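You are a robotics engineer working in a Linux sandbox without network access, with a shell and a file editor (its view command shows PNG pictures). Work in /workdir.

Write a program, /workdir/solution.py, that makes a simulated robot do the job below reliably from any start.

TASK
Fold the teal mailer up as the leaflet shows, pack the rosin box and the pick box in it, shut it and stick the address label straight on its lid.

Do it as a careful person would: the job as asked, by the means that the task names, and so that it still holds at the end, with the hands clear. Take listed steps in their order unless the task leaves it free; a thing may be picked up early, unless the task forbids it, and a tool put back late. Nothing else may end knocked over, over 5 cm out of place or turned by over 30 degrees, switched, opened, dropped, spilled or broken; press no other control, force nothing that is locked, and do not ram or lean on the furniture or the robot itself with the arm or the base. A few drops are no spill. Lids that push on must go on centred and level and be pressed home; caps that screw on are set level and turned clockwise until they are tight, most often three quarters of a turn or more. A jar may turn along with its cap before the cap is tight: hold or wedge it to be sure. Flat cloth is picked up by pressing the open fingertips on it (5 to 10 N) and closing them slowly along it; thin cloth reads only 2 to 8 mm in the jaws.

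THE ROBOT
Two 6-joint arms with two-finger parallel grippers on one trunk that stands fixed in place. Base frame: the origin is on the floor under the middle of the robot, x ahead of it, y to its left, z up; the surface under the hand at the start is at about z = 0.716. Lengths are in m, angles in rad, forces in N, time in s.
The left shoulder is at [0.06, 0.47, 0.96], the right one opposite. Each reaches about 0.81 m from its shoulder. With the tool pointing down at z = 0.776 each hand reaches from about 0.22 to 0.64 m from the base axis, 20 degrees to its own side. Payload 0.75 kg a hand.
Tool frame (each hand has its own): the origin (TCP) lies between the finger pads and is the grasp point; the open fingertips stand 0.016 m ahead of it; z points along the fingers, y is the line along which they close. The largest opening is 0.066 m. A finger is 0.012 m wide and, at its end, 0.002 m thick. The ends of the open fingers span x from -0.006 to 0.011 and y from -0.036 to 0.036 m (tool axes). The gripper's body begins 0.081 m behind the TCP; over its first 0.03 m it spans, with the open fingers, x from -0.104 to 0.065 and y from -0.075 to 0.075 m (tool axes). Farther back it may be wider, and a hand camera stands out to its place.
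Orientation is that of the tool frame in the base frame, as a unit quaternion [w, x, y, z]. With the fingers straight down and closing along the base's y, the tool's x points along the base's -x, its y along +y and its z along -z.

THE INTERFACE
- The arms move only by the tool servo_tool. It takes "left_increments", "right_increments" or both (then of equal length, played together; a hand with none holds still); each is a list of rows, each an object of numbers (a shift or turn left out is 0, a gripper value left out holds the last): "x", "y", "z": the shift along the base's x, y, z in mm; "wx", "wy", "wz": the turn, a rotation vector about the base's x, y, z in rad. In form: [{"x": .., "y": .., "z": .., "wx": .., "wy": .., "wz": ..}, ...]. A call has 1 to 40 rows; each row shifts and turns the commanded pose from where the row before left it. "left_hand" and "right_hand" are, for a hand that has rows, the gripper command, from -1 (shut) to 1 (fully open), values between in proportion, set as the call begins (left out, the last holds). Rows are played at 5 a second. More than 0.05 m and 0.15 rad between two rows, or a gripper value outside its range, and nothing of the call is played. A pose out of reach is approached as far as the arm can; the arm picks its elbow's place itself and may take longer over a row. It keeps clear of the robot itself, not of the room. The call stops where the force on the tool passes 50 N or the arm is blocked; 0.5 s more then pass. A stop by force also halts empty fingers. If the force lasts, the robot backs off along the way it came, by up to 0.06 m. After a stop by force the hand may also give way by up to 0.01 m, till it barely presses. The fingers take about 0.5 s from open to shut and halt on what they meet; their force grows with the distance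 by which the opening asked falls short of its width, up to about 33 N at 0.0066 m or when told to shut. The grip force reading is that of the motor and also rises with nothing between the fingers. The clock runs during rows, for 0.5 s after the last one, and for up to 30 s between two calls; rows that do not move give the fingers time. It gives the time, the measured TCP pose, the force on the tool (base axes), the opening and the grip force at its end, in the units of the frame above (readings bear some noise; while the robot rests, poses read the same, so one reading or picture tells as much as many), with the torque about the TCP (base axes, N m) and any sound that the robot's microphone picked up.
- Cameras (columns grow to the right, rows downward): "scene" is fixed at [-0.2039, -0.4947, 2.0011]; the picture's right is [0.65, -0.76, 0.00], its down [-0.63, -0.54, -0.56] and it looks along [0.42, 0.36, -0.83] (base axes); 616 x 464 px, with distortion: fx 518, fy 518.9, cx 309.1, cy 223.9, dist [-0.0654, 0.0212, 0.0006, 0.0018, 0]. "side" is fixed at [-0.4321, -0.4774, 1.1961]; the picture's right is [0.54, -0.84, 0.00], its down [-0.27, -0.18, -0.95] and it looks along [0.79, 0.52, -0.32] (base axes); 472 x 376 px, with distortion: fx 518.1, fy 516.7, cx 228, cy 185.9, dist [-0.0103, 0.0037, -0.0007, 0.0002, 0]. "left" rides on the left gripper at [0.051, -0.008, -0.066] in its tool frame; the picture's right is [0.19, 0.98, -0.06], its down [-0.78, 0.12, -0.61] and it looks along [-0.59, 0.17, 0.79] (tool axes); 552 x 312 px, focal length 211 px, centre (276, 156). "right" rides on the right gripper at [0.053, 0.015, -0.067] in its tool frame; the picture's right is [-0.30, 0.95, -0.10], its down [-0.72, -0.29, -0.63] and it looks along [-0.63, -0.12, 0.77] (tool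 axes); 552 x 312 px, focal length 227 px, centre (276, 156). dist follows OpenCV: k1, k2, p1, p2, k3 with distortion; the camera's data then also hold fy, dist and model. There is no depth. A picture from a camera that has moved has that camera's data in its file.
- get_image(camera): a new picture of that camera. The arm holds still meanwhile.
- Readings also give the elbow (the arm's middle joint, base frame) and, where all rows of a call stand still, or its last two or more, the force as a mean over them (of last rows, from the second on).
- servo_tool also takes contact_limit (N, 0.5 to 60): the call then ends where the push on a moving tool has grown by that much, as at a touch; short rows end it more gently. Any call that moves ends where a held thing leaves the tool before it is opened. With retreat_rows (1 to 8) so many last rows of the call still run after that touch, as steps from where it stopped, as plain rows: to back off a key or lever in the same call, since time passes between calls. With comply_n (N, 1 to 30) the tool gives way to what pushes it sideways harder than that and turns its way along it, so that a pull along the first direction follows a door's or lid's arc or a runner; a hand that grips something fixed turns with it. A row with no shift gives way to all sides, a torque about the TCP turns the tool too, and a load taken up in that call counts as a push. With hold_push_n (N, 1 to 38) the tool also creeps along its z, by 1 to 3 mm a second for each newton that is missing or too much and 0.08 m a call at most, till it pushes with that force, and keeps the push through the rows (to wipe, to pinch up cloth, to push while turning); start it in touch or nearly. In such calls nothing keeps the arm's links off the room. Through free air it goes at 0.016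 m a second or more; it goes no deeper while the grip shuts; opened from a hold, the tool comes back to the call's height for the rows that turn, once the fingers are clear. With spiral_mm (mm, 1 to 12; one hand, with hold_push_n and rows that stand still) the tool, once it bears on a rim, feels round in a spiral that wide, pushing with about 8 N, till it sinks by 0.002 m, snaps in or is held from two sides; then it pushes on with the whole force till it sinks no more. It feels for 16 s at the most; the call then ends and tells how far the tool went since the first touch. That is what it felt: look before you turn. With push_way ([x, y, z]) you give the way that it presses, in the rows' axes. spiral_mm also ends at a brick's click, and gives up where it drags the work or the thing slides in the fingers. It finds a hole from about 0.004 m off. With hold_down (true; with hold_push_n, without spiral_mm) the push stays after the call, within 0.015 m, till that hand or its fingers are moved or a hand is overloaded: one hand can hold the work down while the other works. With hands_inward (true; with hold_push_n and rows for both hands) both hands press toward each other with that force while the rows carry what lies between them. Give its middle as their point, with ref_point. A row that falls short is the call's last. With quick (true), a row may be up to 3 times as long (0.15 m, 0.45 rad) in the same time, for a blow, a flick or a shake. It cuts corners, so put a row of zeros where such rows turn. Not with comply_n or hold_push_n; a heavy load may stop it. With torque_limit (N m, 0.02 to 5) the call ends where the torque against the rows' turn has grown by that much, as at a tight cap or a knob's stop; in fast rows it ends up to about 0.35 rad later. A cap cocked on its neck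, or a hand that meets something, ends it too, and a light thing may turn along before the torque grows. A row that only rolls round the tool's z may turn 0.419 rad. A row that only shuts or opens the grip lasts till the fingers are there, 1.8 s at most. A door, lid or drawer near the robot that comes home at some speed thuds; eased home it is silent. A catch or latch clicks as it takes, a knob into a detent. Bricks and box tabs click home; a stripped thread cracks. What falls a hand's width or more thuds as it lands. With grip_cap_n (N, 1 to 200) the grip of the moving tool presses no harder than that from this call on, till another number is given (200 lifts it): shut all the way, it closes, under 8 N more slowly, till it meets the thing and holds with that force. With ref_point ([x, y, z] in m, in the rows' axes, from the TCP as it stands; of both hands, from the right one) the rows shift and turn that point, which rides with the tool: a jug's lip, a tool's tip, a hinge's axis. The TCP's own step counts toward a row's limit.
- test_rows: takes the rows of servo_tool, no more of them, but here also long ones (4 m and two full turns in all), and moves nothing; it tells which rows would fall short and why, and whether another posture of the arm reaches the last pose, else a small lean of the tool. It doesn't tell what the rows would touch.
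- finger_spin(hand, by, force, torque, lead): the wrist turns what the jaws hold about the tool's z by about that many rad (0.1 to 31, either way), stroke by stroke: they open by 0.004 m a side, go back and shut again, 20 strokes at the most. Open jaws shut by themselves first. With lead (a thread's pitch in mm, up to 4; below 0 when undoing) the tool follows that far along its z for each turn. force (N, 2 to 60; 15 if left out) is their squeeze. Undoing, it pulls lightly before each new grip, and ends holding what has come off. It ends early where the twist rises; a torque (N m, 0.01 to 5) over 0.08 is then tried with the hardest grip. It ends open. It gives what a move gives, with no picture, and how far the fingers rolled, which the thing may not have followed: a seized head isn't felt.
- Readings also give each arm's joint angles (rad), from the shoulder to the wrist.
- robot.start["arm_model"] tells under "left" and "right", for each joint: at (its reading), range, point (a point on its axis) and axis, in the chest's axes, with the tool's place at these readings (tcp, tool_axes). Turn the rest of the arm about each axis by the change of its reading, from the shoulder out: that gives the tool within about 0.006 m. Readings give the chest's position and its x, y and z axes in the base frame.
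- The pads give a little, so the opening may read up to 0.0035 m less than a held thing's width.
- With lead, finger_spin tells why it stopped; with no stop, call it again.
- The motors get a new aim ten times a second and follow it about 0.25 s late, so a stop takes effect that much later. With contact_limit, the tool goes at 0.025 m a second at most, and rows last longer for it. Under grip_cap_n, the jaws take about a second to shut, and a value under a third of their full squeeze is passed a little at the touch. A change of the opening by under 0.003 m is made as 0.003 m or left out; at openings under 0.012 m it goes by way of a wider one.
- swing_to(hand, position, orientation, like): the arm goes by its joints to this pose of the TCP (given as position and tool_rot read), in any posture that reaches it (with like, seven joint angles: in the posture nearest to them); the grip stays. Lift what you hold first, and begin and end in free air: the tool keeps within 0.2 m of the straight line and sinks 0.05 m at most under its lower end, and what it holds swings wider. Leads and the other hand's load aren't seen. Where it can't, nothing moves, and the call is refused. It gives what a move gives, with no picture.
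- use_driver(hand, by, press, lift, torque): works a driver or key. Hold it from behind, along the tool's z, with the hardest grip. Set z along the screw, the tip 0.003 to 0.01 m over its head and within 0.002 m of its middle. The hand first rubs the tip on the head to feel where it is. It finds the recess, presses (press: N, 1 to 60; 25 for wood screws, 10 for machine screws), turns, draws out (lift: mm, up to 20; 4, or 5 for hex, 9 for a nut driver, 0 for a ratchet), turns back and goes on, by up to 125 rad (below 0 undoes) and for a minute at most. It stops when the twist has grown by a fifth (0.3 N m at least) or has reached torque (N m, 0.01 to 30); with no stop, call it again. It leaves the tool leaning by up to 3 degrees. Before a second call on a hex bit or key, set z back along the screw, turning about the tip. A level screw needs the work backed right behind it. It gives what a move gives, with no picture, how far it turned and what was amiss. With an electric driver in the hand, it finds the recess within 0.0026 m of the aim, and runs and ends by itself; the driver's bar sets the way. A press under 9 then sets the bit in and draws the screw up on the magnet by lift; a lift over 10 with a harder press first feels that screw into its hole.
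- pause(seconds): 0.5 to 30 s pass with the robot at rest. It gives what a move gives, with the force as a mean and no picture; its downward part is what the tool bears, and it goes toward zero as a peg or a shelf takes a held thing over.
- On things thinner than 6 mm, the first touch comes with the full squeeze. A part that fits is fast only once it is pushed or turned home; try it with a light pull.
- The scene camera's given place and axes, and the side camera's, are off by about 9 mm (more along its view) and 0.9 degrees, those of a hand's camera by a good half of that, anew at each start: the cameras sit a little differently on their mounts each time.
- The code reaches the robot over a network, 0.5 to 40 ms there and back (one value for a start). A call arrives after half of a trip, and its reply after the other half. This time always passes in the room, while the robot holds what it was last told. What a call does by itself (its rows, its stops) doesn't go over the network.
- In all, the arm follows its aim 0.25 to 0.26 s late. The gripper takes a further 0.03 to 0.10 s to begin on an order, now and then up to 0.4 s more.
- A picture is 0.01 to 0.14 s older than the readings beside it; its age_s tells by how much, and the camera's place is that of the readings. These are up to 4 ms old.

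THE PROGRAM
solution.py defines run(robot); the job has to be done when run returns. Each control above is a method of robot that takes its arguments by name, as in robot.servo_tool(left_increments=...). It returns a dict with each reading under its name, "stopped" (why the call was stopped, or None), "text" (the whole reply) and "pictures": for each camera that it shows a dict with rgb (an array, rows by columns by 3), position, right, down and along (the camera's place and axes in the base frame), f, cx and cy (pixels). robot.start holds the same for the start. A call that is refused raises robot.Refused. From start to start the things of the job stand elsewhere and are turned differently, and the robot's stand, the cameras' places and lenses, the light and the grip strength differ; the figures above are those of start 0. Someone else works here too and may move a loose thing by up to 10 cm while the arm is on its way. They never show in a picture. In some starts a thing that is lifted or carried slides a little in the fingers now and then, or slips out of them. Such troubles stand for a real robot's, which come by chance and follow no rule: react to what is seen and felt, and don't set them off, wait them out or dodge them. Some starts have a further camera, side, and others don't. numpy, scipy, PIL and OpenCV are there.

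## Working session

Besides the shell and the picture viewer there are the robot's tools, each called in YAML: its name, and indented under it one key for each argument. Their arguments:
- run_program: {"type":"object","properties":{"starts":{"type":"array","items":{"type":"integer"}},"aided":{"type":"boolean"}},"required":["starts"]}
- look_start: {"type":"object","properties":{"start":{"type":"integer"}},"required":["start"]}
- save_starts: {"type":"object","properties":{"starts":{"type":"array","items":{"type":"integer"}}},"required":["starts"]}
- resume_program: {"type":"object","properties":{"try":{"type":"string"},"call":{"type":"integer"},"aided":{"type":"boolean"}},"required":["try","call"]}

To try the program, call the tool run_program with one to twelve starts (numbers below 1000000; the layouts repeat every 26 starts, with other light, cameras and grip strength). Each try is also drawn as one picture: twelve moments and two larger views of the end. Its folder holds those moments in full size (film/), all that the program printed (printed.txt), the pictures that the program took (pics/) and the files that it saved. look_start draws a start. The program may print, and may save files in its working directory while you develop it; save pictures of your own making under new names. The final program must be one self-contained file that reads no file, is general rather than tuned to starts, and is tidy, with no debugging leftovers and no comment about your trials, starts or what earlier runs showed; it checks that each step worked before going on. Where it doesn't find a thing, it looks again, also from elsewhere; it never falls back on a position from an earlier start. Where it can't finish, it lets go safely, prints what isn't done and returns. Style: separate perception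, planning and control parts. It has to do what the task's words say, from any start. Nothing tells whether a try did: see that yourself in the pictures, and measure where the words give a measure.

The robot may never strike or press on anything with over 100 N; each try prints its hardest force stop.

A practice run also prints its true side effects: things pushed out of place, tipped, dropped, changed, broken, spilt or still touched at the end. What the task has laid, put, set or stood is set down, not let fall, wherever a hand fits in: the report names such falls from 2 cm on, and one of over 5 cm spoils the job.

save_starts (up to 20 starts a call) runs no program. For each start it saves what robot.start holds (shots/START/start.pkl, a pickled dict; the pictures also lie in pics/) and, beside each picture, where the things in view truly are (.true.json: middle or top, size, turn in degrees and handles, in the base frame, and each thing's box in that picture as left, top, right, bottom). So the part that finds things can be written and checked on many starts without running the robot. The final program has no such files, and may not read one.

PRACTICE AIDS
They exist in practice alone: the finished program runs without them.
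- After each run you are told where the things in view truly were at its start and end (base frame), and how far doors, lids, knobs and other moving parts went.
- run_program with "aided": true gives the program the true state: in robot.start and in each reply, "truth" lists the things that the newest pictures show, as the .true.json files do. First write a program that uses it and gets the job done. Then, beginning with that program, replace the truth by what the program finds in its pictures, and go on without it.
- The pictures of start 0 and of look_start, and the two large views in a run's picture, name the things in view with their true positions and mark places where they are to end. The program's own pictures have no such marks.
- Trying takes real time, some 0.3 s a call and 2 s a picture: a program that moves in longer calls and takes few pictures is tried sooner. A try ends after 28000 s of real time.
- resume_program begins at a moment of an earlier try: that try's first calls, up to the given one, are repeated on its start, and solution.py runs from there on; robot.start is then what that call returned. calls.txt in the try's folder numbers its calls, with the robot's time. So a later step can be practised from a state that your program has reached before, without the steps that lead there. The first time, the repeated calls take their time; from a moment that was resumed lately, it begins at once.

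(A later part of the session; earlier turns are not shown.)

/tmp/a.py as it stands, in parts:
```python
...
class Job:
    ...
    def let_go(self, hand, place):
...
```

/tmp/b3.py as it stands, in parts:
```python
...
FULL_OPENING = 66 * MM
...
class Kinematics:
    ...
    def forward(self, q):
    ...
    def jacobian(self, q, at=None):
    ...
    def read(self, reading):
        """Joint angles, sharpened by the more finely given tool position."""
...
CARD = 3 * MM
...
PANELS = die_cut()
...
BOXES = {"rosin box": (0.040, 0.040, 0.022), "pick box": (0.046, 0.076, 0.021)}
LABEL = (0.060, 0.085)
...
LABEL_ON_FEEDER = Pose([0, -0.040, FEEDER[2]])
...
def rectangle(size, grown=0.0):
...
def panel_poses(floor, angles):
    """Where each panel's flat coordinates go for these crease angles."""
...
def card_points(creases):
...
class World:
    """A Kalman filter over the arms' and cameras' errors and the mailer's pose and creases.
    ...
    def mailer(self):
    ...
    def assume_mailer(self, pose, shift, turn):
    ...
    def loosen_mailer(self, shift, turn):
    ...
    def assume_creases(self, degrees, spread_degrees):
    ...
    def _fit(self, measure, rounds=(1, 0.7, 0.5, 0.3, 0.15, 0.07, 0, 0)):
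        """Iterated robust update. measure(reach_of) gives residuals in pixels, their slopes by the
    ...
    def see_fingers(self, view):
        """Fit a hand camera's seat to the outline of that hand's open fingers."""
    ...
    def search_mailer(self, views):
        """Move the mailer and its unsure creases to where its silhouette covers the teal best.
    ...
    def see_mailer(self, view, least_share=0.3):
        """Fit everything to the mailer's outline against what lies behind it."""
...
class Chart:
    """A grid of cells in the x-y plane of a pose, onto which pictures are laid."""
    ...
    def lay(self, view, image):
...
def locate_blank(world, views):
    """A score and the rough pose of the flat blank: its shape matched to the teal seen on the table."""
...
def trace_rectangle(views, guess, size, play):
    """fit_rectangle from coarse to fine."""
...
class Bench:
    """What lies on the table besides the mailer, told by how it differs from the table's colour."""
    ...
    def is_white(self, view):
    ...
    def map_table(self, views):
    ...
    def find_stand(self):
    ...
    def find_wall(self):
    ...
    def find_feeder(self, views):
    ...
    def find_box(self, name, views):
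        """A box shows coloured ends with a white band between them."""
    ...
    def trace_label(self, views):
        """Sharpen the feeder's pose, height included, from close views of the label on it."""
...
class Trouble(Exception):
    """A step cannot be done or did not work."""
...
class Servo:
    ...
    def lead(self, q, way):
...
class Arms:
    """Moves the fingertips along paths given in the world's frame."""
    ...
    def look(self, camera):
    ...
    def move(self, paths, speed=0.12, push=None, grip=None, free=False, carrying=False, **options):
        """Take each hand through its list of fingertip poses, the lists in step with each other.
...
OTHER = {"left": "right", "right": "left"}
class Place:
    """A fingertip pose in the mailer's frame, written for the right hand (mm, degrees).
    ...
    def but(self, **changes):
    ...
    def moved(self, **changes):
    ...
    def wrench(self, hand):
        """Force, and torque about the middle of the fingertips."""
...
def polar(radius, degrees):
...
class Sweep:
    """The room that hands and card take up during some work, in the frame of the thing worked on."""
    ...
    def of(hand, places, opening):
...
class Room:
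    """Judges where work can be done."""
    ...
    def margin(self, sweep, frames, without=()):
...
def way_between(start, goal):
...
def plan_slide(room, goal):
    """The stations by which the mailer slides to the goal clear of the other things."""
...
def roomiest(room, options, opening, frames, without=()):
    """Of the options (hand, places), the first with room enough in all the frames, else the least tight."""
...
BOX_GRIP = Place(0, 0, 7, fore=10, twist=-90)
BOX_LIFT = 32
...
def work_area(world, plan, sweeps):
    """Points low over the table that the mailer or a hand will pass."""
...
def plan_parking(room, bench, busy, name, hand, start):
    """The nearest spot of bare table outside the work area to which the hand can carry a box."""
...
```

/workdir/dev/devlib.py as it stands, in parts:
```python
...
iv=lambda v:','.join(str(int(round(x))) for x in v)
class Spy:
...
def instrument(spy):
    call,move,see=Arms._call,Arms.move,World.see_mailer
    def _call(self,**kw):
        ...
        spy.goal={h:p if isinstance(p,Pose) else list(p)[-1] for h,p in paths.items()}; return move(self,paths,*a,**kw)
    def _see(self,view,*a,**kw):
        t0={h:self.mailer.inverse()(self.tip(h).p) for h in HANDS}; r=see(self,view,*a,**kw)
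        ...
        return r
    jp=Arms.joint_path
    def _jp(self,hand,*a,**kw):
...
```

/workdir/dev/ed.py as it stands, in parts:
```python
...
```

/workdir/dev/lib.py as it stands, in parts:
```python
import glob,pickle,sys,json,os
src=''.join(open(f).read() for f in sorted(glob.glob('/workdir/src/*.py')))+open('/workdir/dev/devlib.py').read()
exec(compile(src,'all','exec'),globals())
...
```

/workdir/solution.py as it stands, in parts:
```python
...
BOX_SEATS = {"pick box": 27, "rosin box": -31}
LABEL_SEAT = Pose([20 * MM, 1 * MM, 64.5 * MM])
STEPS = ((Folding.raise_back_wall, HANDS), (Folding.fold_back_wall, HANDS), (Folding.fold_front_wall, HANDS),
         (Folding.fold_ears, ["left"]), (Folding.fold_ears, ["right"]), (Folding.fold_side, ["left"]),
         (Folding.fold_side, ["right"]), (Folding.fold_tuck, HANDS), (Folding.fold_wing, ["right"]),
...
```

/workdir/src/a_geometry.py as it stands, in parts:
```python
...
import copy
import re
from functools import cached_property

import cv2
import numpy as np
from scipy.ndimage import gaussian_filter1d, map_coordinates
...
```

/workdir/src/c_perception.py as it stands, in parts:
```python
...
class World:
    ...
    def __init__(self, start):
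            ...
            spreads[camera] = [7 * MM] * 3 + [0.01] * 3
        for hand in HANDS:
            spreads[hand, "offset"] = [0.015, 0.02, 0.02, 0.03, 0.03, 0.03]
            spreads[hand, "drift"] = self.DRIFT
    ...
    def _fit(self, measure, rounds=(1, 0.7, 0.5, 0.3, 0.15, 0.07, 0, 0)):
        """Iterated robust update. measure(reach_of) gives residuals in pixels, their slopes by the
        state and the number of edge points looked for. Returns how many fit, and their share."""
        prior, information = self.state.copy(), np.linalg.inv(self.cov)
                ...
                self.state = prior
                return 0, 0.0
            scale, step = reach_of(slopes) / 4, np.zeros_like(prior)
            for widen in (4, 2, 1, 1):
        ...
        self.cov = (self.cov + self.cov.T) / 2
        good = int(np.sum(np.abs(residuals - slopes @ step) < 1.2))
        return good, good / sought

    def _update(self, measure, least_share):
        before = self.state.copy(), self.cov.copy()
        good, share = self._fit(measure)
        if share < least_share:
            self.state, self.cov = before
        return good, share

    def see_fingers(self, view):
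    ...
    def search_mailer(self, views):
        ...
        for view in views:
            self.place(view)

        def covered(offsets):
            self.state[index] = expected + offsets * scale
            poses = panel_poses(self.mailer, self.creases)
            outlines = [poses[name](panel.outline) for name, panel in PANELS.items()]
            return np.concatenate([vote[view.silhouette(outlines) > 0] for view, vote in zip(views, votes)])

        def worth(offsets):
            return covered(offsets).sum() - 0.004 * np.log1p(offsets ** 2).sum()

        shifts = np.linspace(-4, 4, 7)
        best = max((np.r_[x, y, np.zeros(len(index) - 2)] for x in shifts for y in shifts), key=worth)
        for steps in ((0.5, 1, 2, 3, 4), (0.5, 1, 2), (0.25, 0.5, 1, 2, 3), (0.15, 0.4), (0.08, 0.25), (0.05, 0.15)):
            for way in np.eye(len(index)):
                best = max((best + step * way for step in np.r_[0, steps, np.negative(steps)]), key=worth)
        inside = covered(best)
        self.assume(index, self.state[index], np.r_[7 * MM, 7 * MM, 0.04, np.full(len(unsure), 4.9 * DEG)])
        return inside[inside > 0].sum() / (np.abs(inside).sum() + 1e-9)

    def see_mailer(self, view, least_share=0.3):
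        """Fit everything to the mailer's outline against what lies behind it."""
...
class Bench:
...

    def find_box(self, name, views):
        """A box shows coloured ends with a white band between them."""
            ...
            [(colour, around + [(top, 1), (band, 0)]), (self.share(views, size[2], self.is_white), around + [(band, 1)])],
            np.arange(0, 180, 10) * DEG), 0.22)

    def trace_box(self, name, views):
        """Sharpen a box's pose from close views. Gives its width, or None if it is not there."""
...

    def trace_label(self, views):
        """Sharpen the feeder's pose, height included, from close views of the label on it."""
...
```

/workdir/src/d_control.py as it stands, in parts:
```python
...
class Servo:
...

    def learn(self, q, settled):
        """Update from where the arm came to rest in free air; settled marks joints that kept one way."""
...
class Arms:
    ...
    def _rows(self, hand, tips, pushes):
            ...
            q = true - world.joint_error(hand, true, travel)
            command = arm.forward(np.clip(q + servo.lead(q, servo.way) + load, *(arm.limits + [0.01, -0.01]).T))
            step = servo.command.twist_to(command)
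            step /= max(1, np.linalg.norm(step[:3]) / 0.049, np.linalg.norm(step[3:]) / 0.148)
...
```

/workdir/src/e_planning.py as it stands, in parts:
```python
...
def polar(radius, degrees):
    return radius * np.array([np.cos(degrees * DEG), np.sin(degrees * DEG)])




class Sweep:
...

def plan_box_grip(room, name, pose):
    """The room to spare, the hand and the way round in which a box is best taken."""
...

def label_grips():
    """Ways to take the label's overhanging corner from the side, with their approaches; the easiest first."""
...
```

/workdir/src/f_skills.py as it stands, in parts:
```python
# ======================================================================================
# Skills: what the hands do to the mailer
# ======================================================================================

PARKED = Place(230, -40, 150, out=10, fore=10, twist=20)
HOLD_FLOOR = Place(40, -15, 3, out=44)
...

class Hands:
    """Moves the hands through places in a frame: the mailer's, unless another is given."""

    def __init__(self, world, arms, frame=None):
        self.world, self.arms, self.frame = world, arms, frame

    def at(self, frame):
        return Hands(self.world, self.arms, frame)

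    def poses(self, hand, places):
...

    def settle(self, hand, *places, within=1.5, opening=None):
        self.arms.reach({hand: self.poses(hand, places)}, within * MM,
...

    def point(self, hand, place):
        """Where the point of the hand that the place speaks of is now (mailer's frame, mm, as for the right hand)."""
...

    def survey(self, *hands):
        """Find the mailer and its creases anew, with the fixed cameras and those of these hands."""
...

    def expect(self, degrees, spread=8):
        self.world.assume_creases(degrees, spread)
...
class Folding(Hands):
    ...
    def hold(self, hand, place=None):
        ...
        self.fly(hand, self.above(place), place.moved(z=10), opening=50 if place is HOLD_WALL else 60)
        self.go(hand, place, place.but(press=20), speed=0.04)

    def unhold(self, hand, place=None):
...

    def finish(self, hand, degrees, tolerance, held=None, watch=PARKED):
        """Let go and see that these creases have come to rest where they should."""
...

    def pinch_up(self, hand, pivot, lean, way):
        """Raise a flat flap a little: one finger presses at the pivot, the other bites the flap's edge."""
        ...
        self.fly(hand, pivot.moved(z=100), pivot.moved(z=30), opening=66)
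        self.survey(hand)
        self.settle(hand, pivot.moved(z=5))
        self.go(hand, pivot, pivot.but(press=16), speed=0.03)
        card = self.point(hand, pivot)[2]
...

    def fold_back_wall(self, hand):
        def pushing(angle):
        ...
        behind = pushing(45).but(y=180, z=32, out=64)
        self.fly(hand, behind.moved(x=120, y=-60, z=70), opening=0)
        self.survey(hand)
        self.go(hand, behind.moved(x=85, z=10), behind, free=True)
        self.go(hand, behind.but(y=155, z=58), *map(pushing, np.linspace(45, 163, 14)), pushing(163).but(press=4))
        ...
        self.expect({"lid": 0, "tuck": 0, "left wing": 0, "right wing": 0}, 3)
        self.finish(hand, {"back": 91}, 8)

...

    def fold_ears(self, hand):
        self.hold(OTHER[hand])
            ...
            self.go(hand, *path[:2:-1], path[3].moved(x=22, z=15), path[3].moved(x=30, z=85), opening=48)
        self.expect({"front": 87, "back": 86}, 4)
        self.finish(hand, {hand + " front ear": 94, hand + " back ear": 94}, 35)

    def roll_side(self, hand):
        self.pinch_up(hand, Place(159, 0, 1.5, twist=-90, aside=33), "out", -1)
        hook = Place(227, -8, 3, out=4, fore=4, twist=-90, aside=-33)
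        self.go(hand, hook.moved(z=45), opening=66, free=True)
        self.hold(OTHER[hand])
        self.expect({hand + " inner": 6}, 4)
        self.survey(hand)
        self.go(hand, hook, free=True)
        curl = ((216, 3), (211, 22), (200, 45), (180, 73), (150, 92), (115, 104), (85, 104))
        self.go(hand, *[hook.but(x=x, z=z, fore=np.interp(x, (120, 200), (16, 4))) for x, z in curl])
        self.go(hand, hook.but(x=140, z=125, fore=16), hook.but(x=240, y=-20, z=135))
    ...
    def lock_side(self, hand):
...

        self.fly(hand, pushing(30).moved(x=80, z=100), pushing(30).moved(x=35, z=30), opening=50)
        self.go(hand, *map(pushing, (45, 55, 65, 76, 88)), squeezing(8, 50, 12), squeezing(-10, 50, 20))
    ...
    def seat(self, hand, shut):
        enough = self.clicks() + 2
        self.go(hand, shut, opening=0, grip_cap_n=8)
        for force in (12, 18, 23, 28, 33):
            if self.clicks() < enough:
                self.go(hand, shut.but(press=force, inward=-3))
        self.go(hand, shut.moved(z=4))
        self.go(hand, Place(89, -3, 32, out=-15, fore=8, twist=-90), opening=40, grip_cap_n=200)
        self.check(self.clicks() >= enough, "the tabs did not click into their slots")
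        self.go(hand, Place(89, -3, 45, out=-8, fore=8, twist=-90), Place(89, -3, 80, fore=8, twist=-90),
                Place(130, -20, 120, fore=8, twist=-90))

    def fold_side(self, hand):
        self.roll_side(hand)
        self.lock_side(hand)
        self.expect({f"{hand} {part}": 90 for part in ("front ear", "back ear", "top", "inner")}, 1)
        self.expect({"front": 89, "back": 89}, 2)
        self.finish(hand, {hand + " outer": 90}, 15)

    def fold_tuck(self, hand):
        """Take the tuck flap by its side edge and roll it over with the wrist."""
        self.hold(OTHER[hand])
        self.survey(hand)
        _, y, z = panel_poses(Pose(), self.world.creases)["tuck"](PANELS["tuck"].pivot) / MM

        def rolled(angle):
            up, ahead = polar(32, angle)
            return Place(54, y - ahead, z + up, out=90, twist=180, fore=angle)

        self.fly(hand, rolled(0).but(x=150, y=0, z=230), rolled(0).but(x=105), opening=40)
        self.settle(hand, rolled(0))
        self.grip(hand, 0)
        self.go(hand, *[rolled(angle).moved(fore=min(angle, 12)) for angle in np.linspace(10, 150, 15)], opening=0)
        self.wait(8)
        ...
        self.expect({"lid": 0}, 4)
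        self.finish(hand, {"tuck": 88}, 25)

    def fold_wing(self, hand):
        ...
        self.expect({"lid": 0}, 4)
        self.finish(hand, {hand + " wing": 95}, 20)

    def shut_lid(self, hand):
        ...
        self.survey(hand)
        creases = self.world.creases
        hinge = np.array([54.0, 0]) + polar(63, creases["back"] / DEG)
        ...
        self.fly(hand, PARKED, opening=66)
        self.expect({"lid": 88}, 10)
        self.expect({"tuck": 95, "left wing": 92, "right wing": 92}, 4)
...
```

View /workdir/v/a.png

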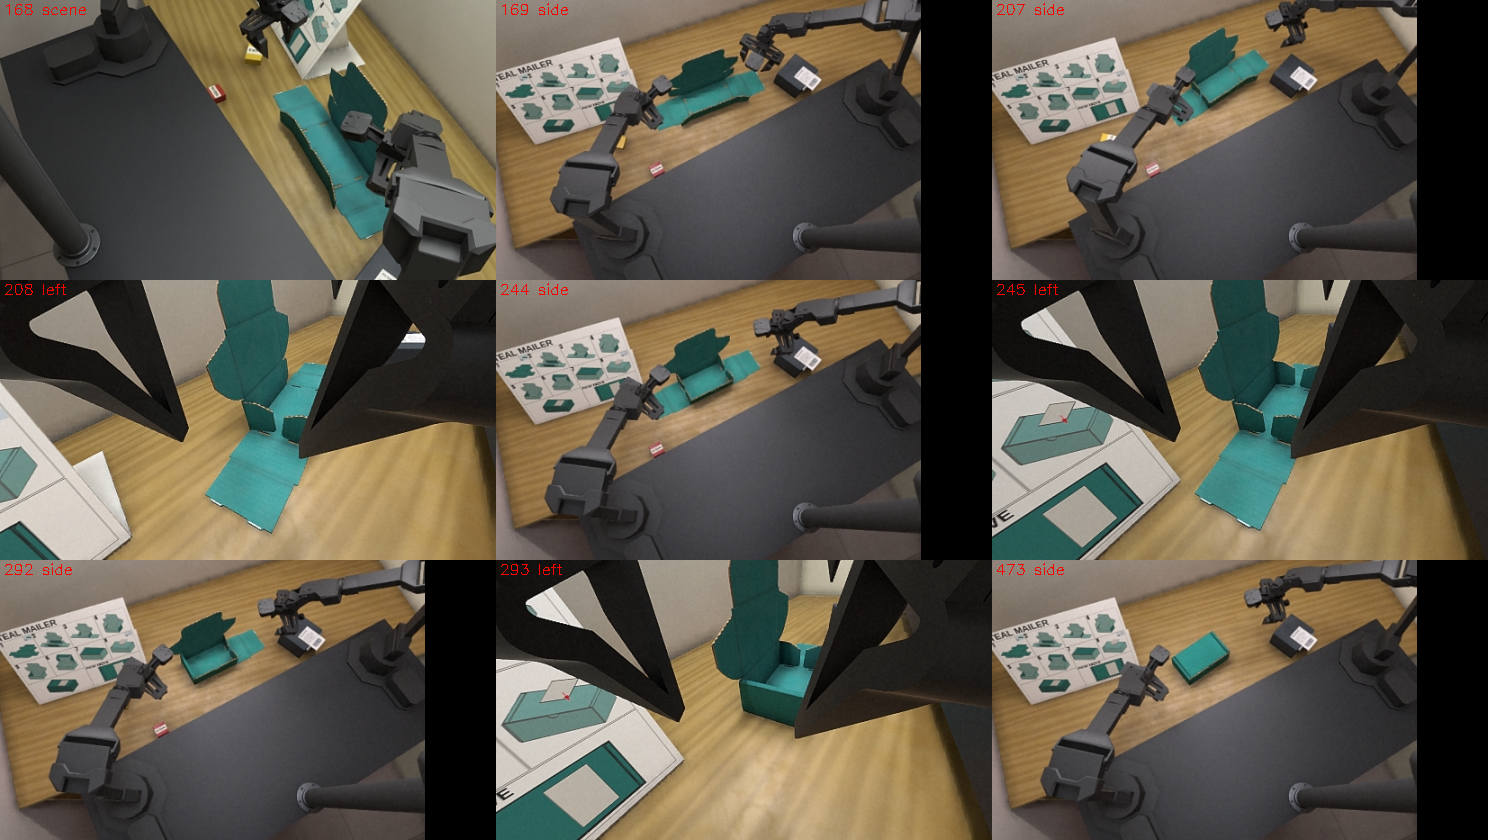

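```bash
cd /workdir && rm -rf /tmp/src_bak2 && cp -r src /tmp/src_bak2 && python3 dev/ed.py <<'EOF'
ed('src/a_geometry.py','''import re
from functools import cached_property
''','''import re
from collections import namedtuple
from contextlib import suppress
from functools import cached_property, partial
''')
ed(P,
'''Returns how many fit, and their share."""''','''Returns how many fit, and that number."""''',
'''                return 0, 0.0
''','''                return 0, sought
''',
'''        good = int(np.sum(np.abs(residuals - slopes @ step) < 1.2))
        return good, good / sought
''','''        return int(np.sum(np.abs(residuals - slopes @ step) < 1.2)), sought
''',
'''        good, share = self._fit(measure)
        if share < least_share:
            self.state, self.cov = before
        return good, share
''','''        good, sought = self._fit(measure)
        if good < least_share * sought:
            self.state, self.cov = before
        return good, sought
''',
'''            self.state[index] = expected + offsets * scale
''','''            self.state[index] = expected + offsets * scale
            self.state[unsure] = self.state[unsure].clip(-45 * DEG, 105 * DEG)
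''',
'''        self.place(view)
        return result

''','''        self.place(view)
        return result

    def find_mailer(self, views, guesses):
        """Fit the mailer as it is believed to be or, if that does clearly better, with one of the guesses at its creases.

        Returns whether it looks like the pictures then.
        """
        before, trials = (self.state, self.cov), []
        for guess in ({}, *guesses):
            self.state, self.cov = copy.deepcopy(before)
            self.assume_creases(guess, 12)
            teal = self.search_mailer(views)
            good, sought = np.sum([self.see_mailer(view) for view in views], axis=0)
            trials.append(((0.95 if guess else 1) * good - sought / 3, teal > 0.7, self.state, self.cov))
        _, alike, self.state, self.cov = max(trials, key=lambda trial: trial[0])
        for view in views:
            self.place(view)
        return alike

''',
'''    def find_box(self, name, views):''','''    def find_box(self, name, views, least=0.22):''',
'''np.arange(0, 180, 10) * DEG), 0.22)''','''np.arange(0, 180, 10) * DEG), least)''',
('''    def trace_box(self''','''    def trace_label'''),
'''    def trace_box(self, name, view):
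        """Sharpen a box's pose from a close view. Returns whether it is there."""
        lift = BOXES[name][2] * EZ
        top, _, plain = trace_rectangle([view], self.things[name].shifted(lift), BOXES[name], 0.13)
        return self.note(name, (plain, top.shifted(-lift)), 0.3)

    def shows_label(self, view, pose):
        return Chart(pose, np.array(LABEL) / 2, 2 * MM).lay(view, self.is_white(view)).mean() > 0.15

''')
ed(C,
'''    def learn(self, q, settled):''','''    def bearable(self, q, push):
        """The share of a push that, with the joints' friction on top, stays under the robot's force stop."""
        friction = np.linalg.pinv(self.arm.jacobian(q).T, 1e-2) @ (self.STIFFNESS * (self.lead(q, self.way) - self.lead(q, 0)))
        return next((share for share in (1, 0.9, 0.8, 0.7) if np.linalg.norm((share * push + friction)[:3]) < 43), 0.6)

    def learn(self, q, settled):''',
'''            command = arm.forward(np.clip(q + servo.lead(q, servo.way) + load, *(arm.limits + [0.01, -0.01]).T))
''','''            aim = q + servo.lead(q, servo.way) + load * servo.bearable(q, push)
            command = arm.forward(np.clip(aim, *(arm.limits + [0.01, -0.01]).T))
''')
ed(PL,'''    return radius * np.array([np.cos(degrees * DEG), np.sin(degrees * DEG)])



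''','''    return radius * np.array([np.cos(degrees * DEG), np.sin(degrees * DEG)])

''',
'''def plan_box_grip(room, name, pose):''','''def plan_box_grip(room, name, pose, hands=HANDS):''',
'''    for hand in HANDS:
        margins = room.margin(Sweep.of(hand, [BOX_GRIP''','''    for hand in hands:
        margins = room.margin(Sweep.of(hand, [BOX_GRIP''',
('''def label_grips():''',None),
'''def plan_label_grip(room, label, hands=HANDS[::-1]):
    """The hand, and its places on the way to taking the label's overhanging corner from the side."""
    options = []
    for out, swing in ((72, 18), (64, 10), (60, 3), (55, -3)):
        grip = Place(18, -40 + 0.28 * swing, 0, out=out, twist=90, swing=swing)
        x, y = polar(1, -swing)
        options += [(hand, [grip.moved(x=45 * x, y=45 * y, z=45), grip.moved(x=28 * x, y=28 * y, z=3), grip]) for hand in hands]
    return roomiest(room, options, 20, [label], ("feeder", "label"))
''')
ed(S,
('''PARKED = Place(''','''class Hands'''),'''PARKED = Place(225, -72, 150, out=12, fore=10, twist=20)
HOLD_FLOOR = Place(40, -15, 5, out=44)
HOLD_FLAP = Place(146, 0, 5, out=44)
HOLD_WALL = Place(72, -12, 69, out=74)
BOX_SEATS = {"pick box": Pose([27 * MM, 1 * MM, CARD / 2]), "rosin box": Pose([-29 * MM, 1 * MM, CARD / 2])}
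LABEL_SEAT = Pose([20 * MM, 1 * MM, 64.5 * MM])


''',
'''        return Hands(self.world, self.arms, frame)
''','''        twin = copy.copy(self)
        twin.frame = frame
        return twin
''',
'''    def __init__(self, world, arms, frame=None):
        self.world, self.arms, self.frame = world, arms, frame
''','''    def __init__(self, world, arms):
        self.world, self.arms, self.bench, self.frame = world, arms, None, None

    @property
    def room(self):
        return Room(self.world, self.bench.things)
''',
('''    def settle(self''','''    def point('''),'''    def settle(self, hand, *places, within=1.5, opening=None, **options):
        self.arms.reach({hand: self.poses(hand, places)}, within * MM,
                        grip=None if opening is None else {hand: opening * MM}, **options)

''',
('''    def survey(self''','''    def expect('''),'''    def survey(self, *hands, guesses=()):
        """Find the mailer and its creases anew, with the fixed cameras and those of these hands."""
        views = [self.arms.look(camera) for camera in (*self.world.fixed, *hands)]
        brushed = {name: self.angle(name) for name in ("front", "back", "lid", "tuck", "left wing", "right wing")}
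        self.check(self.world.find_mailer(views, [brushed, *guesses]), "the mailer does not look as it should")
        return views

    def aim(self, hand):
        """A last look before the hand touches the mailer."""
        before = self.world.mailer
        self.survey(hand)
        self.check(np.linalg.norm(before.twist_to(self.world.mailer) * [1, 1, 0, 0, 0, 0.15]) < 25 * MM, "the mailer has moved")

''',
'''        self.go(hand, place, place.but(press=20), speed=0.04)
''','''        self.go(hand, place, place.but(press=10), speed=0.04)
        self.go(hand, place.but(z=self.point(hand, place)[2], press=24))
''',
('''    def finish(self''','''    def pinch_up'''),'''    def let_go(self, hand, held=None):
        self.fly(hand, PARKED, opening=66)
        self.unhold(OTHER[hand], held)

''',
('''        self.survey(hand)
        self.settle(hand, pivot.moved(z=5))''','''    def fold_back_wall'''),
'''        self.aim(hand)
        self.settle(hand, pivot.moved(z=5))
        self.go(hand, pivot, pivot.but(press=16), speed=0.03)
        card = self.point(hand, pivot)[2]
        self.go(hand, leaning(-4.2, press=16))
        table = self.point(hand, leaning(0, -66))[2]
        level = np.clip((table - card) / 66 / DEG, -3.4, -1.7) + 0.2
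        self.go(hand, leaning(level, press=18))
        self.go(hand, *[leaning(level + lift, 61, 19) for lift in (0, 0, 0, 0, 0.2, 0.4, 0.6, 0.8, 1, 1.2)], opening=0, grip_cap_n=9)
        opening = self.grip(hand, 0)
        self.check(54 < opening < 65, "the finger missed the flap's edge")
        pivot = pivot.moved(**{"y": -3 * way} if lean == "fore" else {"x": -3})
        self.go(hand, *[leaning(angle, opening, 20) for angle in (1, 5, 10, 16, 22)])
        opening = self.grip(hand, 0)
        self.go(hand, leaning(22, press=8), leaning(22), leaning(22).moved(z=5), leaning(22).moved(z=60),
                opening=66, grip_cap_n=200)
        self.check(opening > 52, "the flap slipped off the finger")

    def raise_back_wall(self, hand):
        """Hook a finger behind the back ear and lift the wall by it."""
        if self.angle("back") < 10:
            self.pinch_up(hand, Place(106, 51.3, 1.5, aside=-33), "fore", 1)
            self.expect({"back": 4, hand + " back ear": 0}, 3)
        raised = self.angle("back")
        reach, height = polar(65.2, raised)
        hook = Place(107, 54 + reach, max(height - 10, -1), out=5, fore=-6, aside=27)
        self.fly(hand, hook.moved(z=60), hook.moved(z=40), opening=54)
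        self.hold(OTHER[hand], HOLD_FLOOR)
        self.aim(hand)
        self.settle(hand, hook.moved(z=15), hook.moved(z=3))
        path = [hook.but(press=3), hook.moved(y=-9, forward=2.5), hook.moved(y=-9, z=1, forward=2.5)]
        for angle in np.linspace(raised + 11, 88, 7):
            fore = max(-6, angle - 68)
            reach, height = polar(61, angle) - polar(np.interp(angle, (45, 75), (2, 7)), 85 + fore)
            path.append(hook.but(x=105, y=51 + reach, z=height, fore=fore, out=np.interp(angle, (15, 60), (5, 22)), forward=2.5))
        self.go(hand, *path)
        self.wait(6)
        back = [place.moved(y=1, z=4).but(forward=0) for place in path[:-5:-1]]
        self.go(hand, *back, back[-1].moved(x=8, z=31), back[-1].moved(x=70, y=-30, z=71))
        self.expect({hand + " back ear": 10})
        self.let_go(hand, HOLD_FLOOR)

''',
'''opening=0)
        self.survey(hand)
        self.go(hand, behind''','''opening=0)
        self.aim(hand)
        self.go(hand, behind''',
('''        self.finish(hand, {"back": 91}, 8)''','''    def fold_ears'''),
'''        self.let_go(hand)

    def fold_front_wall(self, hand):
        if self.angle("front") < 10:
            self.pinch_up(hand, Place(99, -51.3, 1.5, aside=33), "fore", -1)
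            self.expect({"front": 6}, 4)
        raised = min(self.angle("front"), 70)
        reach, height = polar(61, raised)
        hook = Place(-5, -60.3 - reach, max(height - 13, -1), out=5, fore=5, aside=-33)

        def pushing(angle):
            reach, height = polar(61, angle) - polar(13, max(angle, 60)) - polar(1.5, angle + 90)
            return hook.but(y=-52 - reach, z=height, out=8, fore=np.interp(angle, (30, 150), (5, 30)),
                            aside=-33 if angle < 70 else -22, forward=-1 if angle < 70 else 0)

        self.fly(hand, hook.moved(z=60, out=3), opening=66)
        self.hold(OTHER[hand])
        self.aim(hand)
        self.settle(hand, hook.moved(z=20), hook.moved(z=3))
        self.go(hand, hook.but(press=3), hook.moved(y=12, forward=-1.5), *map(pushing, np.arange(raised + 19, 69, 10)), speed=0.1)
        self.go(hand, *map(pushing, range(75, 166, 10)), pushing(165).but(press=4), speed=0.1, opening=44)
        self.wait(4)
        self.go(hand, *map(pushing, range(165, 94, -10)), pushing(85).but(y=-70, z=55), pushing(85).but(y=-75, z=75),
                pushing(85).but(x=100, y=-80, z=100), speed=0.15)
        self.expect({"left front ear": -25, "right front ear": -25}, 12)
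        self.let_go(hand)

''',
'''        self.survey(hand)
        for end''','''        self.aim(hand)
        for end''',
'''        self.expect({"front": 87, "back": 86}, 4)
        self.finish(hand, {hand + " front ear": 94, hand + " back ear": 94}, 35)
''','''        self.expect({"front": 85, "back": 84}, 4)
        self.let_go(hand)
''',
('''    def roll_side''','''        self.go(hand, hook, free=True)'''),
'''    def roll_side(self, hand):
        """Curl the side over and press its top flat, so that all three creases keep some of their bend."""
        if self.angle(hand + " inner") < 12:
            self.pinch_up(hand, Place(159, 0, 1.5, twist=-90, aside=33), "out", -1)
            self.expect({hand + " inner": 6}, 4)
        hook = Place(227, -8, 3, out=4, fore=4, twist=-90, aside=-33)
        self.fly(hand, hook.moved(z=45), opening=66)
        self.hold(OTHER[hand])
        self.aim(hand)
''',
('''        self.fly(hand, pushing(30).moved(x=80''','''    def fold_tuck'''),
'''        enough = self.clicks() + 2
        self.fly(hand, pushing(30).moved(x=80, z=100), pushing(30).moved(x=35, z=30), opening=50)
        self.go(hand, *map(pushing, (45, 55, 65, 76, 88)), squeezing(8, 50, 12), squeezing(-10, 50, 20))
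        for lean, opening, depth in ((-24, 42, 32), (-24, 33, 34), (-22, 26, 35), (-19, 0, 36)):
            self.go(hand, squeezing(lean, max(opening, 21), depth), opening=opening)
        shut, astride = squeezing(-19, 21, 36), Place(89, -3, 32, out=-15, fore=8, twist=-90)
        self.go(hand, shut, opening=0, grip_cap_n=8)
        for force in (12, 18, 23, 28, 33):
            if self.clicks() < enough:
                self.go(hand, shut.but(press=force, inward=-3))
        self.go(hand, shut.moved(z=4))
        self.go(hand, astride, opening=40, grip_cap_n=200)
        self.go(hand, astride.but(z=45, out=-8), astride.but(z=80, out=0), astride.but(x=130, y=-20, z=120, out=0))
        self.check(self.clicks() >= enough, "the tabs did not click into their slots")

    def fold_side(self, hand):
        if self.angle(hand + " outer") < 25:
            self.roll_side(hand)
        else:
            self.hold(OTHER[hand])
            self.aim(hand)
        self.lock_side(hand)
        self.expect({f"{hand} {end} ear": 90 for end in ("front", "back")}, 1)
        self.expect({"front": 89, "back": 89}, 2)
        self.let_go(hand)

''',
'''        self.survey(hand)
        _, y, z = panel_poses(Pose(), self.world.creases)["tuck"](PANELS["tuck"].pivot) / MM
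''','''        self.aim(hand)
        _, y, z = panel_poses(Pose(), self.world.creases)["tuck"](PANELS["tuck"].pivot) / MM
        first = max(0, self.angle("back") + self.angle("lid") + self.angle("tuck") - 90)
''',
'''rolled(0).but(x=150, y=0, z=230), rolled(0).but(x=105), opening=40)
        self.settle(hand, rolled(0))''','''rolled(first).but(x=150, y=0, z=230), rolled(first).but(x=105), opening=40)
        self.settle(hand, rolled(first))''',
'''np.linspace(10, 150, 15)''','''np.linspace(first + 10, 150, 15)''',
'''        self.finish(hand, {"tuck": 88}, 25)''','''        self.let_go(hand)''',
'''        self.survey(hand)
        _, y, z = panel_poses(Pose(), self.world.creases)["lid"]''','''        self.aim(hand)
        _, y, z = panel_poses(Pose(), self.world.creases)["lid"]''',
'''        self.finish(hand, {hand + " wing": 95}, 20)''','''        self.let_go(hand)''',
'''        self.survey(hand)
        creases = self.world.creases''','''        creases = self.world.creases''',
('''        self.expect({"lid": 88}, 10)''',None),
'''        self.expect({"tuck": 90, "left wing": 92, "right wing": 92}, 2)


class Handling(Folding):
    """Moves whole things: the mailer, the boxes and the label."""

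    def __init__(self, world, arms):
        super().__init__(world, arms)
        self.carried = {}   # for a hand that holds a box: where it took it, and the box's width in mm

    def drag(self, goal, pull=3, press=6, lean=5):
        """Slide the mailer under two fingertips that press on flat parts of it."""
        stations, spots, paths, pushes = way_between(self.world.mailer, goal), {}, {}, {}
        for hand in HANDS:
            options = [Place(145, -18, 1.5, twist=-90)] + [Place(195, -25, 1.5, twist=twist) for twist in (-90, 90, 130, -130)]
            if self.angle(hand + " outer") + self.angle(hand + " inner") > 15:
                options = [Place(72, -15, 1.5, out=8, fore=8, twist=-90)]
            elif self.angle("back") < 10:
                options = [Place(x, y, 1.5, twist=twist) for x, y in ((135, 0), (135, 35), (190, 0), (190, 35), (112, 85), (100, 165))
                           for twist in (90, 130, -90)]
            _, (spots[hand],) = roomiest(self.room, [(hand, [spot]) for spot in options], 0, stations)
            upright = [station * spots[hand].pose(hand) for station in stations[:1] * 2 + stations]
            way = unit(upright[-1].p - upright[0].p)
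            paths[hand] = [pose.nudged(np.r_[0, 0, 0, cross(EZ, way) * lean * DEG]) for pose in upright]
            pushes[hand] = [np.r_[along * way - down * EZ, 0, 0, 0] for along, down in [(0, 0), (0, press)] + [(pull, press)] * 7]
            self.fly(hand, spots[hand].but(x=210, z=130), spots[hand].but(z=85), opening=0)
        self.arms.move({hand: path[0].shifted(10 * MM * EZ) for hand, path in paths.items()}, free=True)
        self.arms.move(paths, speed=0.06, push=pushes)
        self.world.assume_mailer(goal, 6 * MM, 0.04)
        self.arms.move({hand: paths[hand][-1:] + self.poses(hand, [spot.but(z=85), spot.but(x=210, z=130)])
                        for hand, spot in spots.items()})

    def carry(self, goal, squeeze=5):
        """Move the mailer, once its side walls stand, between the fingertips of both hands."""
        stations, paths, pushes = way_between(self.world.mailer, goal), {}, {}
        side = Place(96, -12, 38, out=52, inward=squeeze)
        for hand in HANDS:
            places = [(stations[0], side)] + [(station, side.moved(z=5)) for station in stations] + [(goal, side)]
            paths[hand] = [frame * place.pose(hand) for frame, place in places]
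            pushes[hand] = [(place.wrench(hand) @ frame.R.T).ravel() for frame, place in places]
            self.fly(hand, side.but(x=150, z=100, inward=0), side.but(x=104, inward=0), opening=56)
        self.arms.move(paths, speed=0.06, push=pushes)
        self.world.assume_mailer(goal, 6 * MM, 0.04)
        self.arms.move({hand: self.poses(hand, [side.but(x=106), side.but(x=150, z=100)]) for hand in HANDS}, speed=0.08)

    def take_box(self, hand, name):
        """Grip a box and lift it a little."""
        things, width = self.bench.things, BOXES[name][0] / MM
        things[name] = plan_box_grip(self.room, name, things[name], [hand])[2]
        for height in (120, 45, 28):
            self.at(things[name]).fly(hand, BOX_GRIP.moved(z=height), opening=66)
            self.check(self.bench.trace_box(name, self.arms.look(hand)), f"the {name} is not where it was")
        near = self.at(things[name])
        near.settle(hand, BOX_GRIP.moved(z=23), within=2.5, opening=width + 18)
        near.go(hand, BOX_GRIP, speed=0.06)
        held = self.grip(hand, 0, grip_cap_n=12)
        self.check(abs(held - width) < 8, f"the fingers missed the {name}")
        self.carried[hand] = near.frame, held
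        near.go(hand, BOX_GRIP.moved(z=BOX_LIFT), carrying=True)

    def put_box(self, hand, frame):
        """Set the held box down in the frame and draw the hand up."""
        near, width = self.at(frame), self.carried[hand][1]
        self.check(abs(self.grip(hand, 0) - width) < 5, "a box slipped from the fingers")
        near.go(hand, BOX_GRIP.moved(z=8), BOX_GRIP.but(press=3), speed=0.06, carrying=True)
        self.grip(hand, width + 9, grip_cap_n=200)
        del self.carried[hand]
        near.go(hand, BOX_GRIP.moved(z=75))

    def move_box(self, hand, goal):
        """Carry the held box low over the table and set it down."""
        start = self.world.tip(hand) * BOX_GRIP.moved(z=BOX_LIFT).pose(hand).inverse()
        self.arms.move({hand: [frame * BOX_GRIP.moved(z=BOX_LIFT).pose(hand) for frame in way_between(start, goal)]}, carrying=True)
        self.put_box(hand, goal)
        self.at(goal).go(hand, BOX_GRIP.moved(z=120))

    def pack(self, hand, name):
        self.take_box(hand, name)
        self.fly(hand, BOX_GRIP.moved(x=215, z=BOX_LIFT + 5), carrying=True)
        self.aim(OTHER[hand])
        self.go(hand, BOX_GRIP.moved(x=150, y=-5, z=78), carrying=True)
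        seat = self.world.mailer * BOX_SEATS[name]
        self.at(seat).settle(hand, BOX_GRIP.moved(z=76), within=2, carrying=True)
        self.put_box(hand, seat)
        self.grip(hand, 66)
        self.see_packed(hand, name, seat)
        self.go(hand, BOX_GRIP.moved(x=170, y=-20, z=110))
        self.fly(hand, PARKED)

    def see_packed(self, hand, name, seat):
        self.bench.things[name] = seat
        self.check(self.bench.trace_box(name, self.arms.look(hand)) and self.bench.packed(name), f"the {name} is not in the mailer")

    def take_label(self, hand):
        """Peel the label off its feeder. Gives the hand's place in the label's frame."""
        label, views = self.bench.things["feeder"] * LABEL_ON_FEEDER, []
        for place in (Place(0, -20, 70, out=5, twist=90), Place(40, -15, 45, out=45, twist=90)):
            self.at(label).fly(hand, place, opening=66)
            views.append(self.arms.look(hand))
        self.check(self.bench.trace_label(views), "the label is not where it was")
        near = self.at(self.bench.things["feeder"] * LABEL_ON_FEEDER)
        _, (over, beside, grip) = plan_label_grip(self.room, near.frame, [hand])
        near.fly(hand, over, opening=20)
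        near.settle(hand, beside)
        near.settle(hand, grip, within=2)
        self.grip(hand, 0)
        near.go(hand, *[grip.moved(y=y, z=z) for y, z in ((2, 15), (8, 35), (20, 60), (20, 90))], speed=0.04)
        return grip

    def see_label(self, hand):
        """Where this hand's camera sees the label on the lid."""
        view = self.arms.look(hand)
        self.world.loosen_mailer(2 * MM, 0.015)
        self.world.see_mailer(view)
        seat = self.world.mailer * LABEL_SEAT
        self.check(self.bench.shows_label(view, seat), "the label is not on the lid")
        pose, _, plain = trace_rectangle([view], seat, LABEL, 0.08)
        return pose if plain > 0.3 else seat

    def lay_label(self, hand):
        """Lay the label straight on the lid; the other hand watches, and tacks it down before it is let go."""
        grip, helper = self.take_label(hand).but(z=3.5, out=64), OTHER[hand]
        self.expect({"back": 90, "lid": 91, "tuck": 89, "left wing": 92, "right wing": 92}, 0.5)
        self.survey(helper)
        seat = frame = self.world.mailer * LABEL_SEAT
        self.at(seat).fly(helper, LABEL_WATCH, opening=66)
        self.at(frame).fly(hand, grip.moved(x=-5, y=7, z=70), grip.moved(x=-5, y=7, z=45))
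        self.at(frame).go(hand, grip.moved(x=-2, y=3, z=25), grip.moved(z=10), grip, speed=0.03)
        for _ in range(3):
            seen = self.see_label(helper)
            seat = self.world.mailer * LABEL_SEAT
            error = seen.twist_to(seat)
            if np.linalg.norm(error[:2]) < 3 * MM and abs(error[5]) < 1.5 * DEG:
                break
            frame = seat * seen.inverse() * frame
            self.at(frame).go(hand, grip.moved(z=8), grip, speed=0.03)
        tack, loose = Place(15, 7, 0, out=25), grip.but(aside=-3)
        self.at(seat).go(helper, tack.moved(z=12), opening=40, free=True)
        self.at(seat).go(helper, tack, tack.but(press=10), speed=0.03)
        self.at(frame).go(hand, loose, opening=6)
        self.at(frame).go(hand, loose.moved(x=25, y=-10), speed=0.02)
        self.at(frame).go(hand, loose.moved(x=80, y=-20, z=50))
        self.fly(hand, PARKED, opening=66)
        self.at(seat).go(helper, tack, tack.moved(z=20))
        self.fly(helper, PARKED, opening=66)

    def press_label(self, hand):
        """Dab all over the label with both fingertips, working away from where it already sticks."""
        self.at(self.world.mailer * LABEL_SEAT).fly(hand, LABEL_WATCH, opening=66)
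        label = self.at(self.see_label(hand))
        dabs = [Place(x, y, 0, out=10) for line, x in enumerate(np.linspace(24, -24, 5))
                for y in np.linspace(17, -17, 5) * (-1) ** line]
        label.go(hand, *[dab.but(z=z, press=0 if z else 7) for dab in dabs for z in (5, 4, 0, 0, 5, 5)], opening=42)
        label.go(hand, LABEL_WATCH, opening=66)
        askew = wrap(self.see_label(hand).yaw - self.world.mailer.yaw)
        self.fly(hand, PARKED)
        self.check(abs(askew) < 5 * DEG, "the label sits askew")


class Rehearsal(Handling):
    """Goes through a step without the robot, to learn how much room it takes."""

    def __init__(self, world):
        super().__init__(copy.deepcopy(world), None)
        self.tracks = {hand: [(PARKED.pose(hand), FULL_OPENING)] for hand in HANDS}

    def sweep(self, step, hand):
        card = card_points(self.world.creases)
        step.work(self, hand)
        self.expect(step.creases)
        return Sweep(self.tracks, card)

    def go(self, hand, *places, opening=None, **_):
        track, to_mailer = self.tracks[hand], self.world.mailer.inverse()
        track += [(to_mailer * pose, track[-1][1] if opening is None else opening * MM) for pose in self.poses(hand, places)]

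    fly = settle = go

    def point(self, hand, place):
        return [place.values[axis] for axis in "xyz"]

    def grip(self, hand, opening, **_):
        return 60

    def clicks(self):
        return 0

    def take_box(self, hand, name):
        self.carried[hand] = None, 60

    def take_label(self, hand):
        return Place(18, -35, 0, twist=90, swing=18)

    def see_label(self, hand):
        return self.world.mailer * LABEL_SEAT

    def skip(self, *_):
        pass

    wait = survey = check = see_packed = skip


def rehearse(world, steps):
    """For each of the steps in turn, its sweep for each hand that may do it."""
    sweeps = []
    for step in steps:
        tries = {hand: Rehearsal(world) for hand in step.hands}
        sweeps.append({hand: tries[hand].sweep(step, hand) for hand in step.hands})
        world = tries[step.hands[0]].world
    return sweeps


''',
'''LABEL_SEAT = Pose([20 * MM, 1 * MM, 64.5 * MM])
''','''LABEL_SEAT = Pose([20 * MM, 1 * MM, 64.5 * MM])
LABEL_WATCH = Place(75, 0, 43, out=8)
''',
'''# Skills: what the hands do to the mailer''','''# Skills: what the hands do''')
ed(P,'''    def shows_label(self''','''    def packed(self, name):
        """Whether the box lies between the mailer's walls, clear of where the lid's flaps go."""
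        if name not in self.things or self.world.creases["front"] < 45 * DEG:
            return False
        corners = (self.world.mailer.inverse() * self.things[name])(rectangle(BOXES[name]))
        return bool(np.all(np.abs(corners[:, :2]) < [78 * MM, 52 * MM]))

    def shows_label(self''')
EOF
cat > src/g_job.py <<'EOF'
# ======================================================================================
# The job
# ======================================================================================

ASIDE = Place(300, -85, 260)
CALIBRATION = (Place(40, 50, 170, fore=-5, twist=90), Place(30, -10, 130, out=15, twist=63), Place(10, 40, 110),
               Place(115, 10, 70, out=25), Place(120, -50, 75, fore=-10, twist=-59), Place(100, -40, 60, out=10),
               Place(110, 60, 65, out=30, twist=90), Place(120, 0, 90, out=-5, twist=121),
               Place(100, -20, 200, out=10, fore=12, twist=100))
OVERLOOK = (Place(200, -45, 210), Place(350, -45, 210), Place(500, -65, 210))
TRIES = 5

# creases: the degrees at which they usually rest after the step; short: by how much they may fall short.
Step = namedtuple("Step", "words work hands creases short box", defaults=({}, 0, None))


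class Job(Handling):
    def __init__(self, robot):
        world = World(robot.start)
        super().__init__(world, Arms(robot, world))
        self.done = 0

    def agenda(self):
        """The steps that are still to do, in the leaflet's order."""
        things = self.bench.things if self.bench else {}
        takers = {name: [plan_box_grip(self.room, name, things[name])[1]] if name in things else HANDS for name in BOXES}
        labeller = [plan_label_grip(self.room, things["feeder"] * LABEL_ON_FEEDER)[0]] if "feeder" in things else HANDS
        return [
            Step("raise the back wall", Folding.raise_back_wall, HANDS, {"back": 41}, 16),
            Step("fold the back wall", Folding.fold_back_wall, HANDS, {"back": 90}, 11),
            Step("fold the front wall", Folding.fold_front_wall, HANDS, {"front": 89}, 14),
            *[Step(f"fold the {side} ears in", Folding.fold_ears, [side], {f"{side} front ear": 94, f"{side} back ear": 94}, 35)
              for side in HANDS],
            *[Step(f"roll the {side} side wall in", Folding.fold_side, [side],
                   {f"{side} {part}": 90 for part in ("outer", "top", "inner")}, 20) for side in HANDS],
            *[Step(f"pack the {name}", partial(Handling.pack, name=name), takers[name], box=name) for name in BOX_SEATS],
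            Step("fold the tuck flap", Folding.fold_tuck, HANDS, {"tuck": 87}, 22),
            *[Step(f"fold the lid's {side} wing", Folding.fold_wing, [side], {f"{side} wing": 94}, 16) for side in HANDS[::-1]],
            Step("shut the lid", Folding.shut_lid, HANDS, {"lid": 91}, 7),
            Step("lay the label on the lid", Handling.lay_label, labeller),
            Step("press the label down", Handling.press_label, [OTHER[labeller[0]]]),
        ][self.done:]

    # ---- looking -----------------------------------------------------------------------

    def ahead(self, x=0.385, y=0.0):
        """The hands in the frame that a mailer lying square in front of the robot would have."""
        return self.at(Pose([x, y, self.world.mailer.p[2]]).turned(-np.pi / 2))

    def tour(self, hand, hands, places):
        """A picture from each of the places that the hand can reach."""
        for place in places:
            try:
                hands.fly(hand, place, opening=66)
            except Trouble:
                continue
            yield self.arms.look(hand)
        self.ahead().fly(hand, ASIDE)

    def calibrate(self):
        """Learn the errors of arms and cameras from views of the flat blank. Gives the widest of these views."""
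        world, arms = self.world, self.arms
        arms.move({hand: self.ahead().poses(hand, [ASIDE]) for hand in HANDS}, free=True)
        views = [arms.look(camera) for camera in (*world.fixed, *HANDS)]
        score, pose = locate_blank(world, views)
        self.check(score > 0.5, "the mailer is not in sight")
        world.assume_mailer(pose, 12 * MM, 0.05)
        wide = {view.camera: view for view in views}
        for camera in world.fixed:
            world.see_mailer(wide[camera])
        over = self.ahead(*np.clip(pose([0, 0.03, 0])[:2], (0.32, -0.08), (0.37, 0.06)))
        for hand in HANDS:
            for count, view in enumerate(self.tour(hand, over, CALIBRATION)):
                if count < 2:
                    world.see_fingers(view)
                good, sought = world.see_mailer(view, 0.45)
                if good < 0.45 * sought:
                    self.survey(hand)
                wide[hand] = view
        return list(wide.values())

    def look_around(self, earlier=()):
        """Find the things on the table from above."""
        bench = self.bench
        views = [view for hand in HANDS for view in self.tour(hand, self.ahead(), OVERLOOK)]
        views += [self.arms.look(camera) for camera in self.world.fixed]
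        bench.map_table([*views, *earlier])
        if earlier:
            bench.find_stand()
            bench.find_wall()
        bench.find_feeder(views)
        for name in self.loose_boxes():
            bench.find_box(name, views)

    def loose_boxes(self):
        return [step.box for step in self.agenda() if step.box]

    def prepare(self):
        views = self.calibrate()
        self.bench = Bench(self.world, views)
        self.look_around(views)

    # ---- making room -------------------------------------------------------------------

    def park(self):
        for hand in HANDS:
            options = [(hand, [PARKED.moved(x=x, y=y)]) for x, y in ((0, 0), (-40, -40), (40, 0), (0, 50), (-70, -70))]
            self.fly(hand, *roomiest(self.room, options, 66, [self.world.mailer])[1], opening=66)

    def clear_boxes(self, busy):
        """Carry the boxes out of the work area. Returns whether any lay in it."""
        things = self.bench.things
        grips = {name: plan_box_grip(self.room, name, things[name]) for name in self.loose_boxes()
                 if name in things and busy.query(things[name].p[:2])[0] < np.hypot(*BOXES[name][:2]) / 2 + 0.025}
        for name in sorted(grips, key=lambda name: -grips[name][0]):
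            hand = grips[name][1]
            self.take_box(hand, name)
            spot = plan_parking(self.room, self.bench, busy, name, hand, things[name]) or things[name]
            self.move_box(hand, spot)
            things[name] = spot
        return bool(grips)

    def make_room(self, steps):
        """Clear the boxes away and slide the mailer until the first of the steps has room. Gives the hand for it."""
        sweeps = rehearse(self.world, steps)
        for _ in range(5):
            plan = plan_stations(self.room, sweeps)
            station, hand = plan[0]
            if (station or not steps[0].box) and self.clear_boxes(work_area(self.world, plan, sweeps)) and not station:
                self.park()
            if not station:
                break
            for goal in plan_slide(self.room, station):
                if all(self.hold_place(side) is HOLD_WALL for side in HANDS):
                    self.carry(goal)
                else:
                    self.drag(goal)
                self.park()
                self.survey(*HANDS)
        return hand

    # ---- doing the steps ---------------------------------------------------------------

    def back_off(self):
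        """Set down what is held, let go, and draw the hands out the way that they point; a hand that holds the mailer goes last."""
        for hand, (frame, width) in list(self.carried.items()):
            with suppress(Trouble):
                if abs(self.grip(hand, 0) - width) < 5:
                    self.arms.move({hand: self.world.tip(hand).shifted(40 * MM * EZ)}, carrying=True)
                    self.move_box(hand, frame)
        self.carried.clear()
        for hand in sorted(HANDS, key=lambda hand: np.linalg.norm(self.arms.push[hand])):
            tip = self.world.tip(hand)
            clear = tip.shifted(10 * MM * EZ - 75 * MM * tip.R[:, 2])
            with suppress(Trouble):
                self.arms.move({hand: [tip, tip.shifted(4 * MM * EZ), clear]}, speed=0.06,
                               grip={hand: self.world.opening[hand] + 22 * MM}, grip_cap_n=200)
            with suppress(Trouble):
                self.ahead().fly(hand, ASIDE, opening=66)

    def inspect(self, step):
        """Look whether the step has had its effect."""
        self.expect(step.creases, 4)
        views = self.survey(*HANDS, guesses=[{name: share * angle for name, angle in step.creases.items()}
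                                             for share in (0.05, 0.55) if step.creases])
        for name in self.loose_boxes():
            if name != step.box:
                self.bench.follow_box(name, views)
        for name, angle in step.creases.items():
            self.check(self.angle(name) > angle - step.short, f"the {name} crease is at {self.angle(name):.0f} degrees")
        self.check(not step.box or self.bench.packed(step.box), f"the {step.box} is not in the mailer")

    def recover(self, step):
        """Get clear and take stock after some trouble. Returns whether the step has had its effect anyway."""
        self.back_off()
        with suppress(Trouble):
            self.survey(*HANDS, guesses=[step.creases])
        try:
            self.look_around()
            self.park()
            self.inspect(step)
        except Trouble:
            return False
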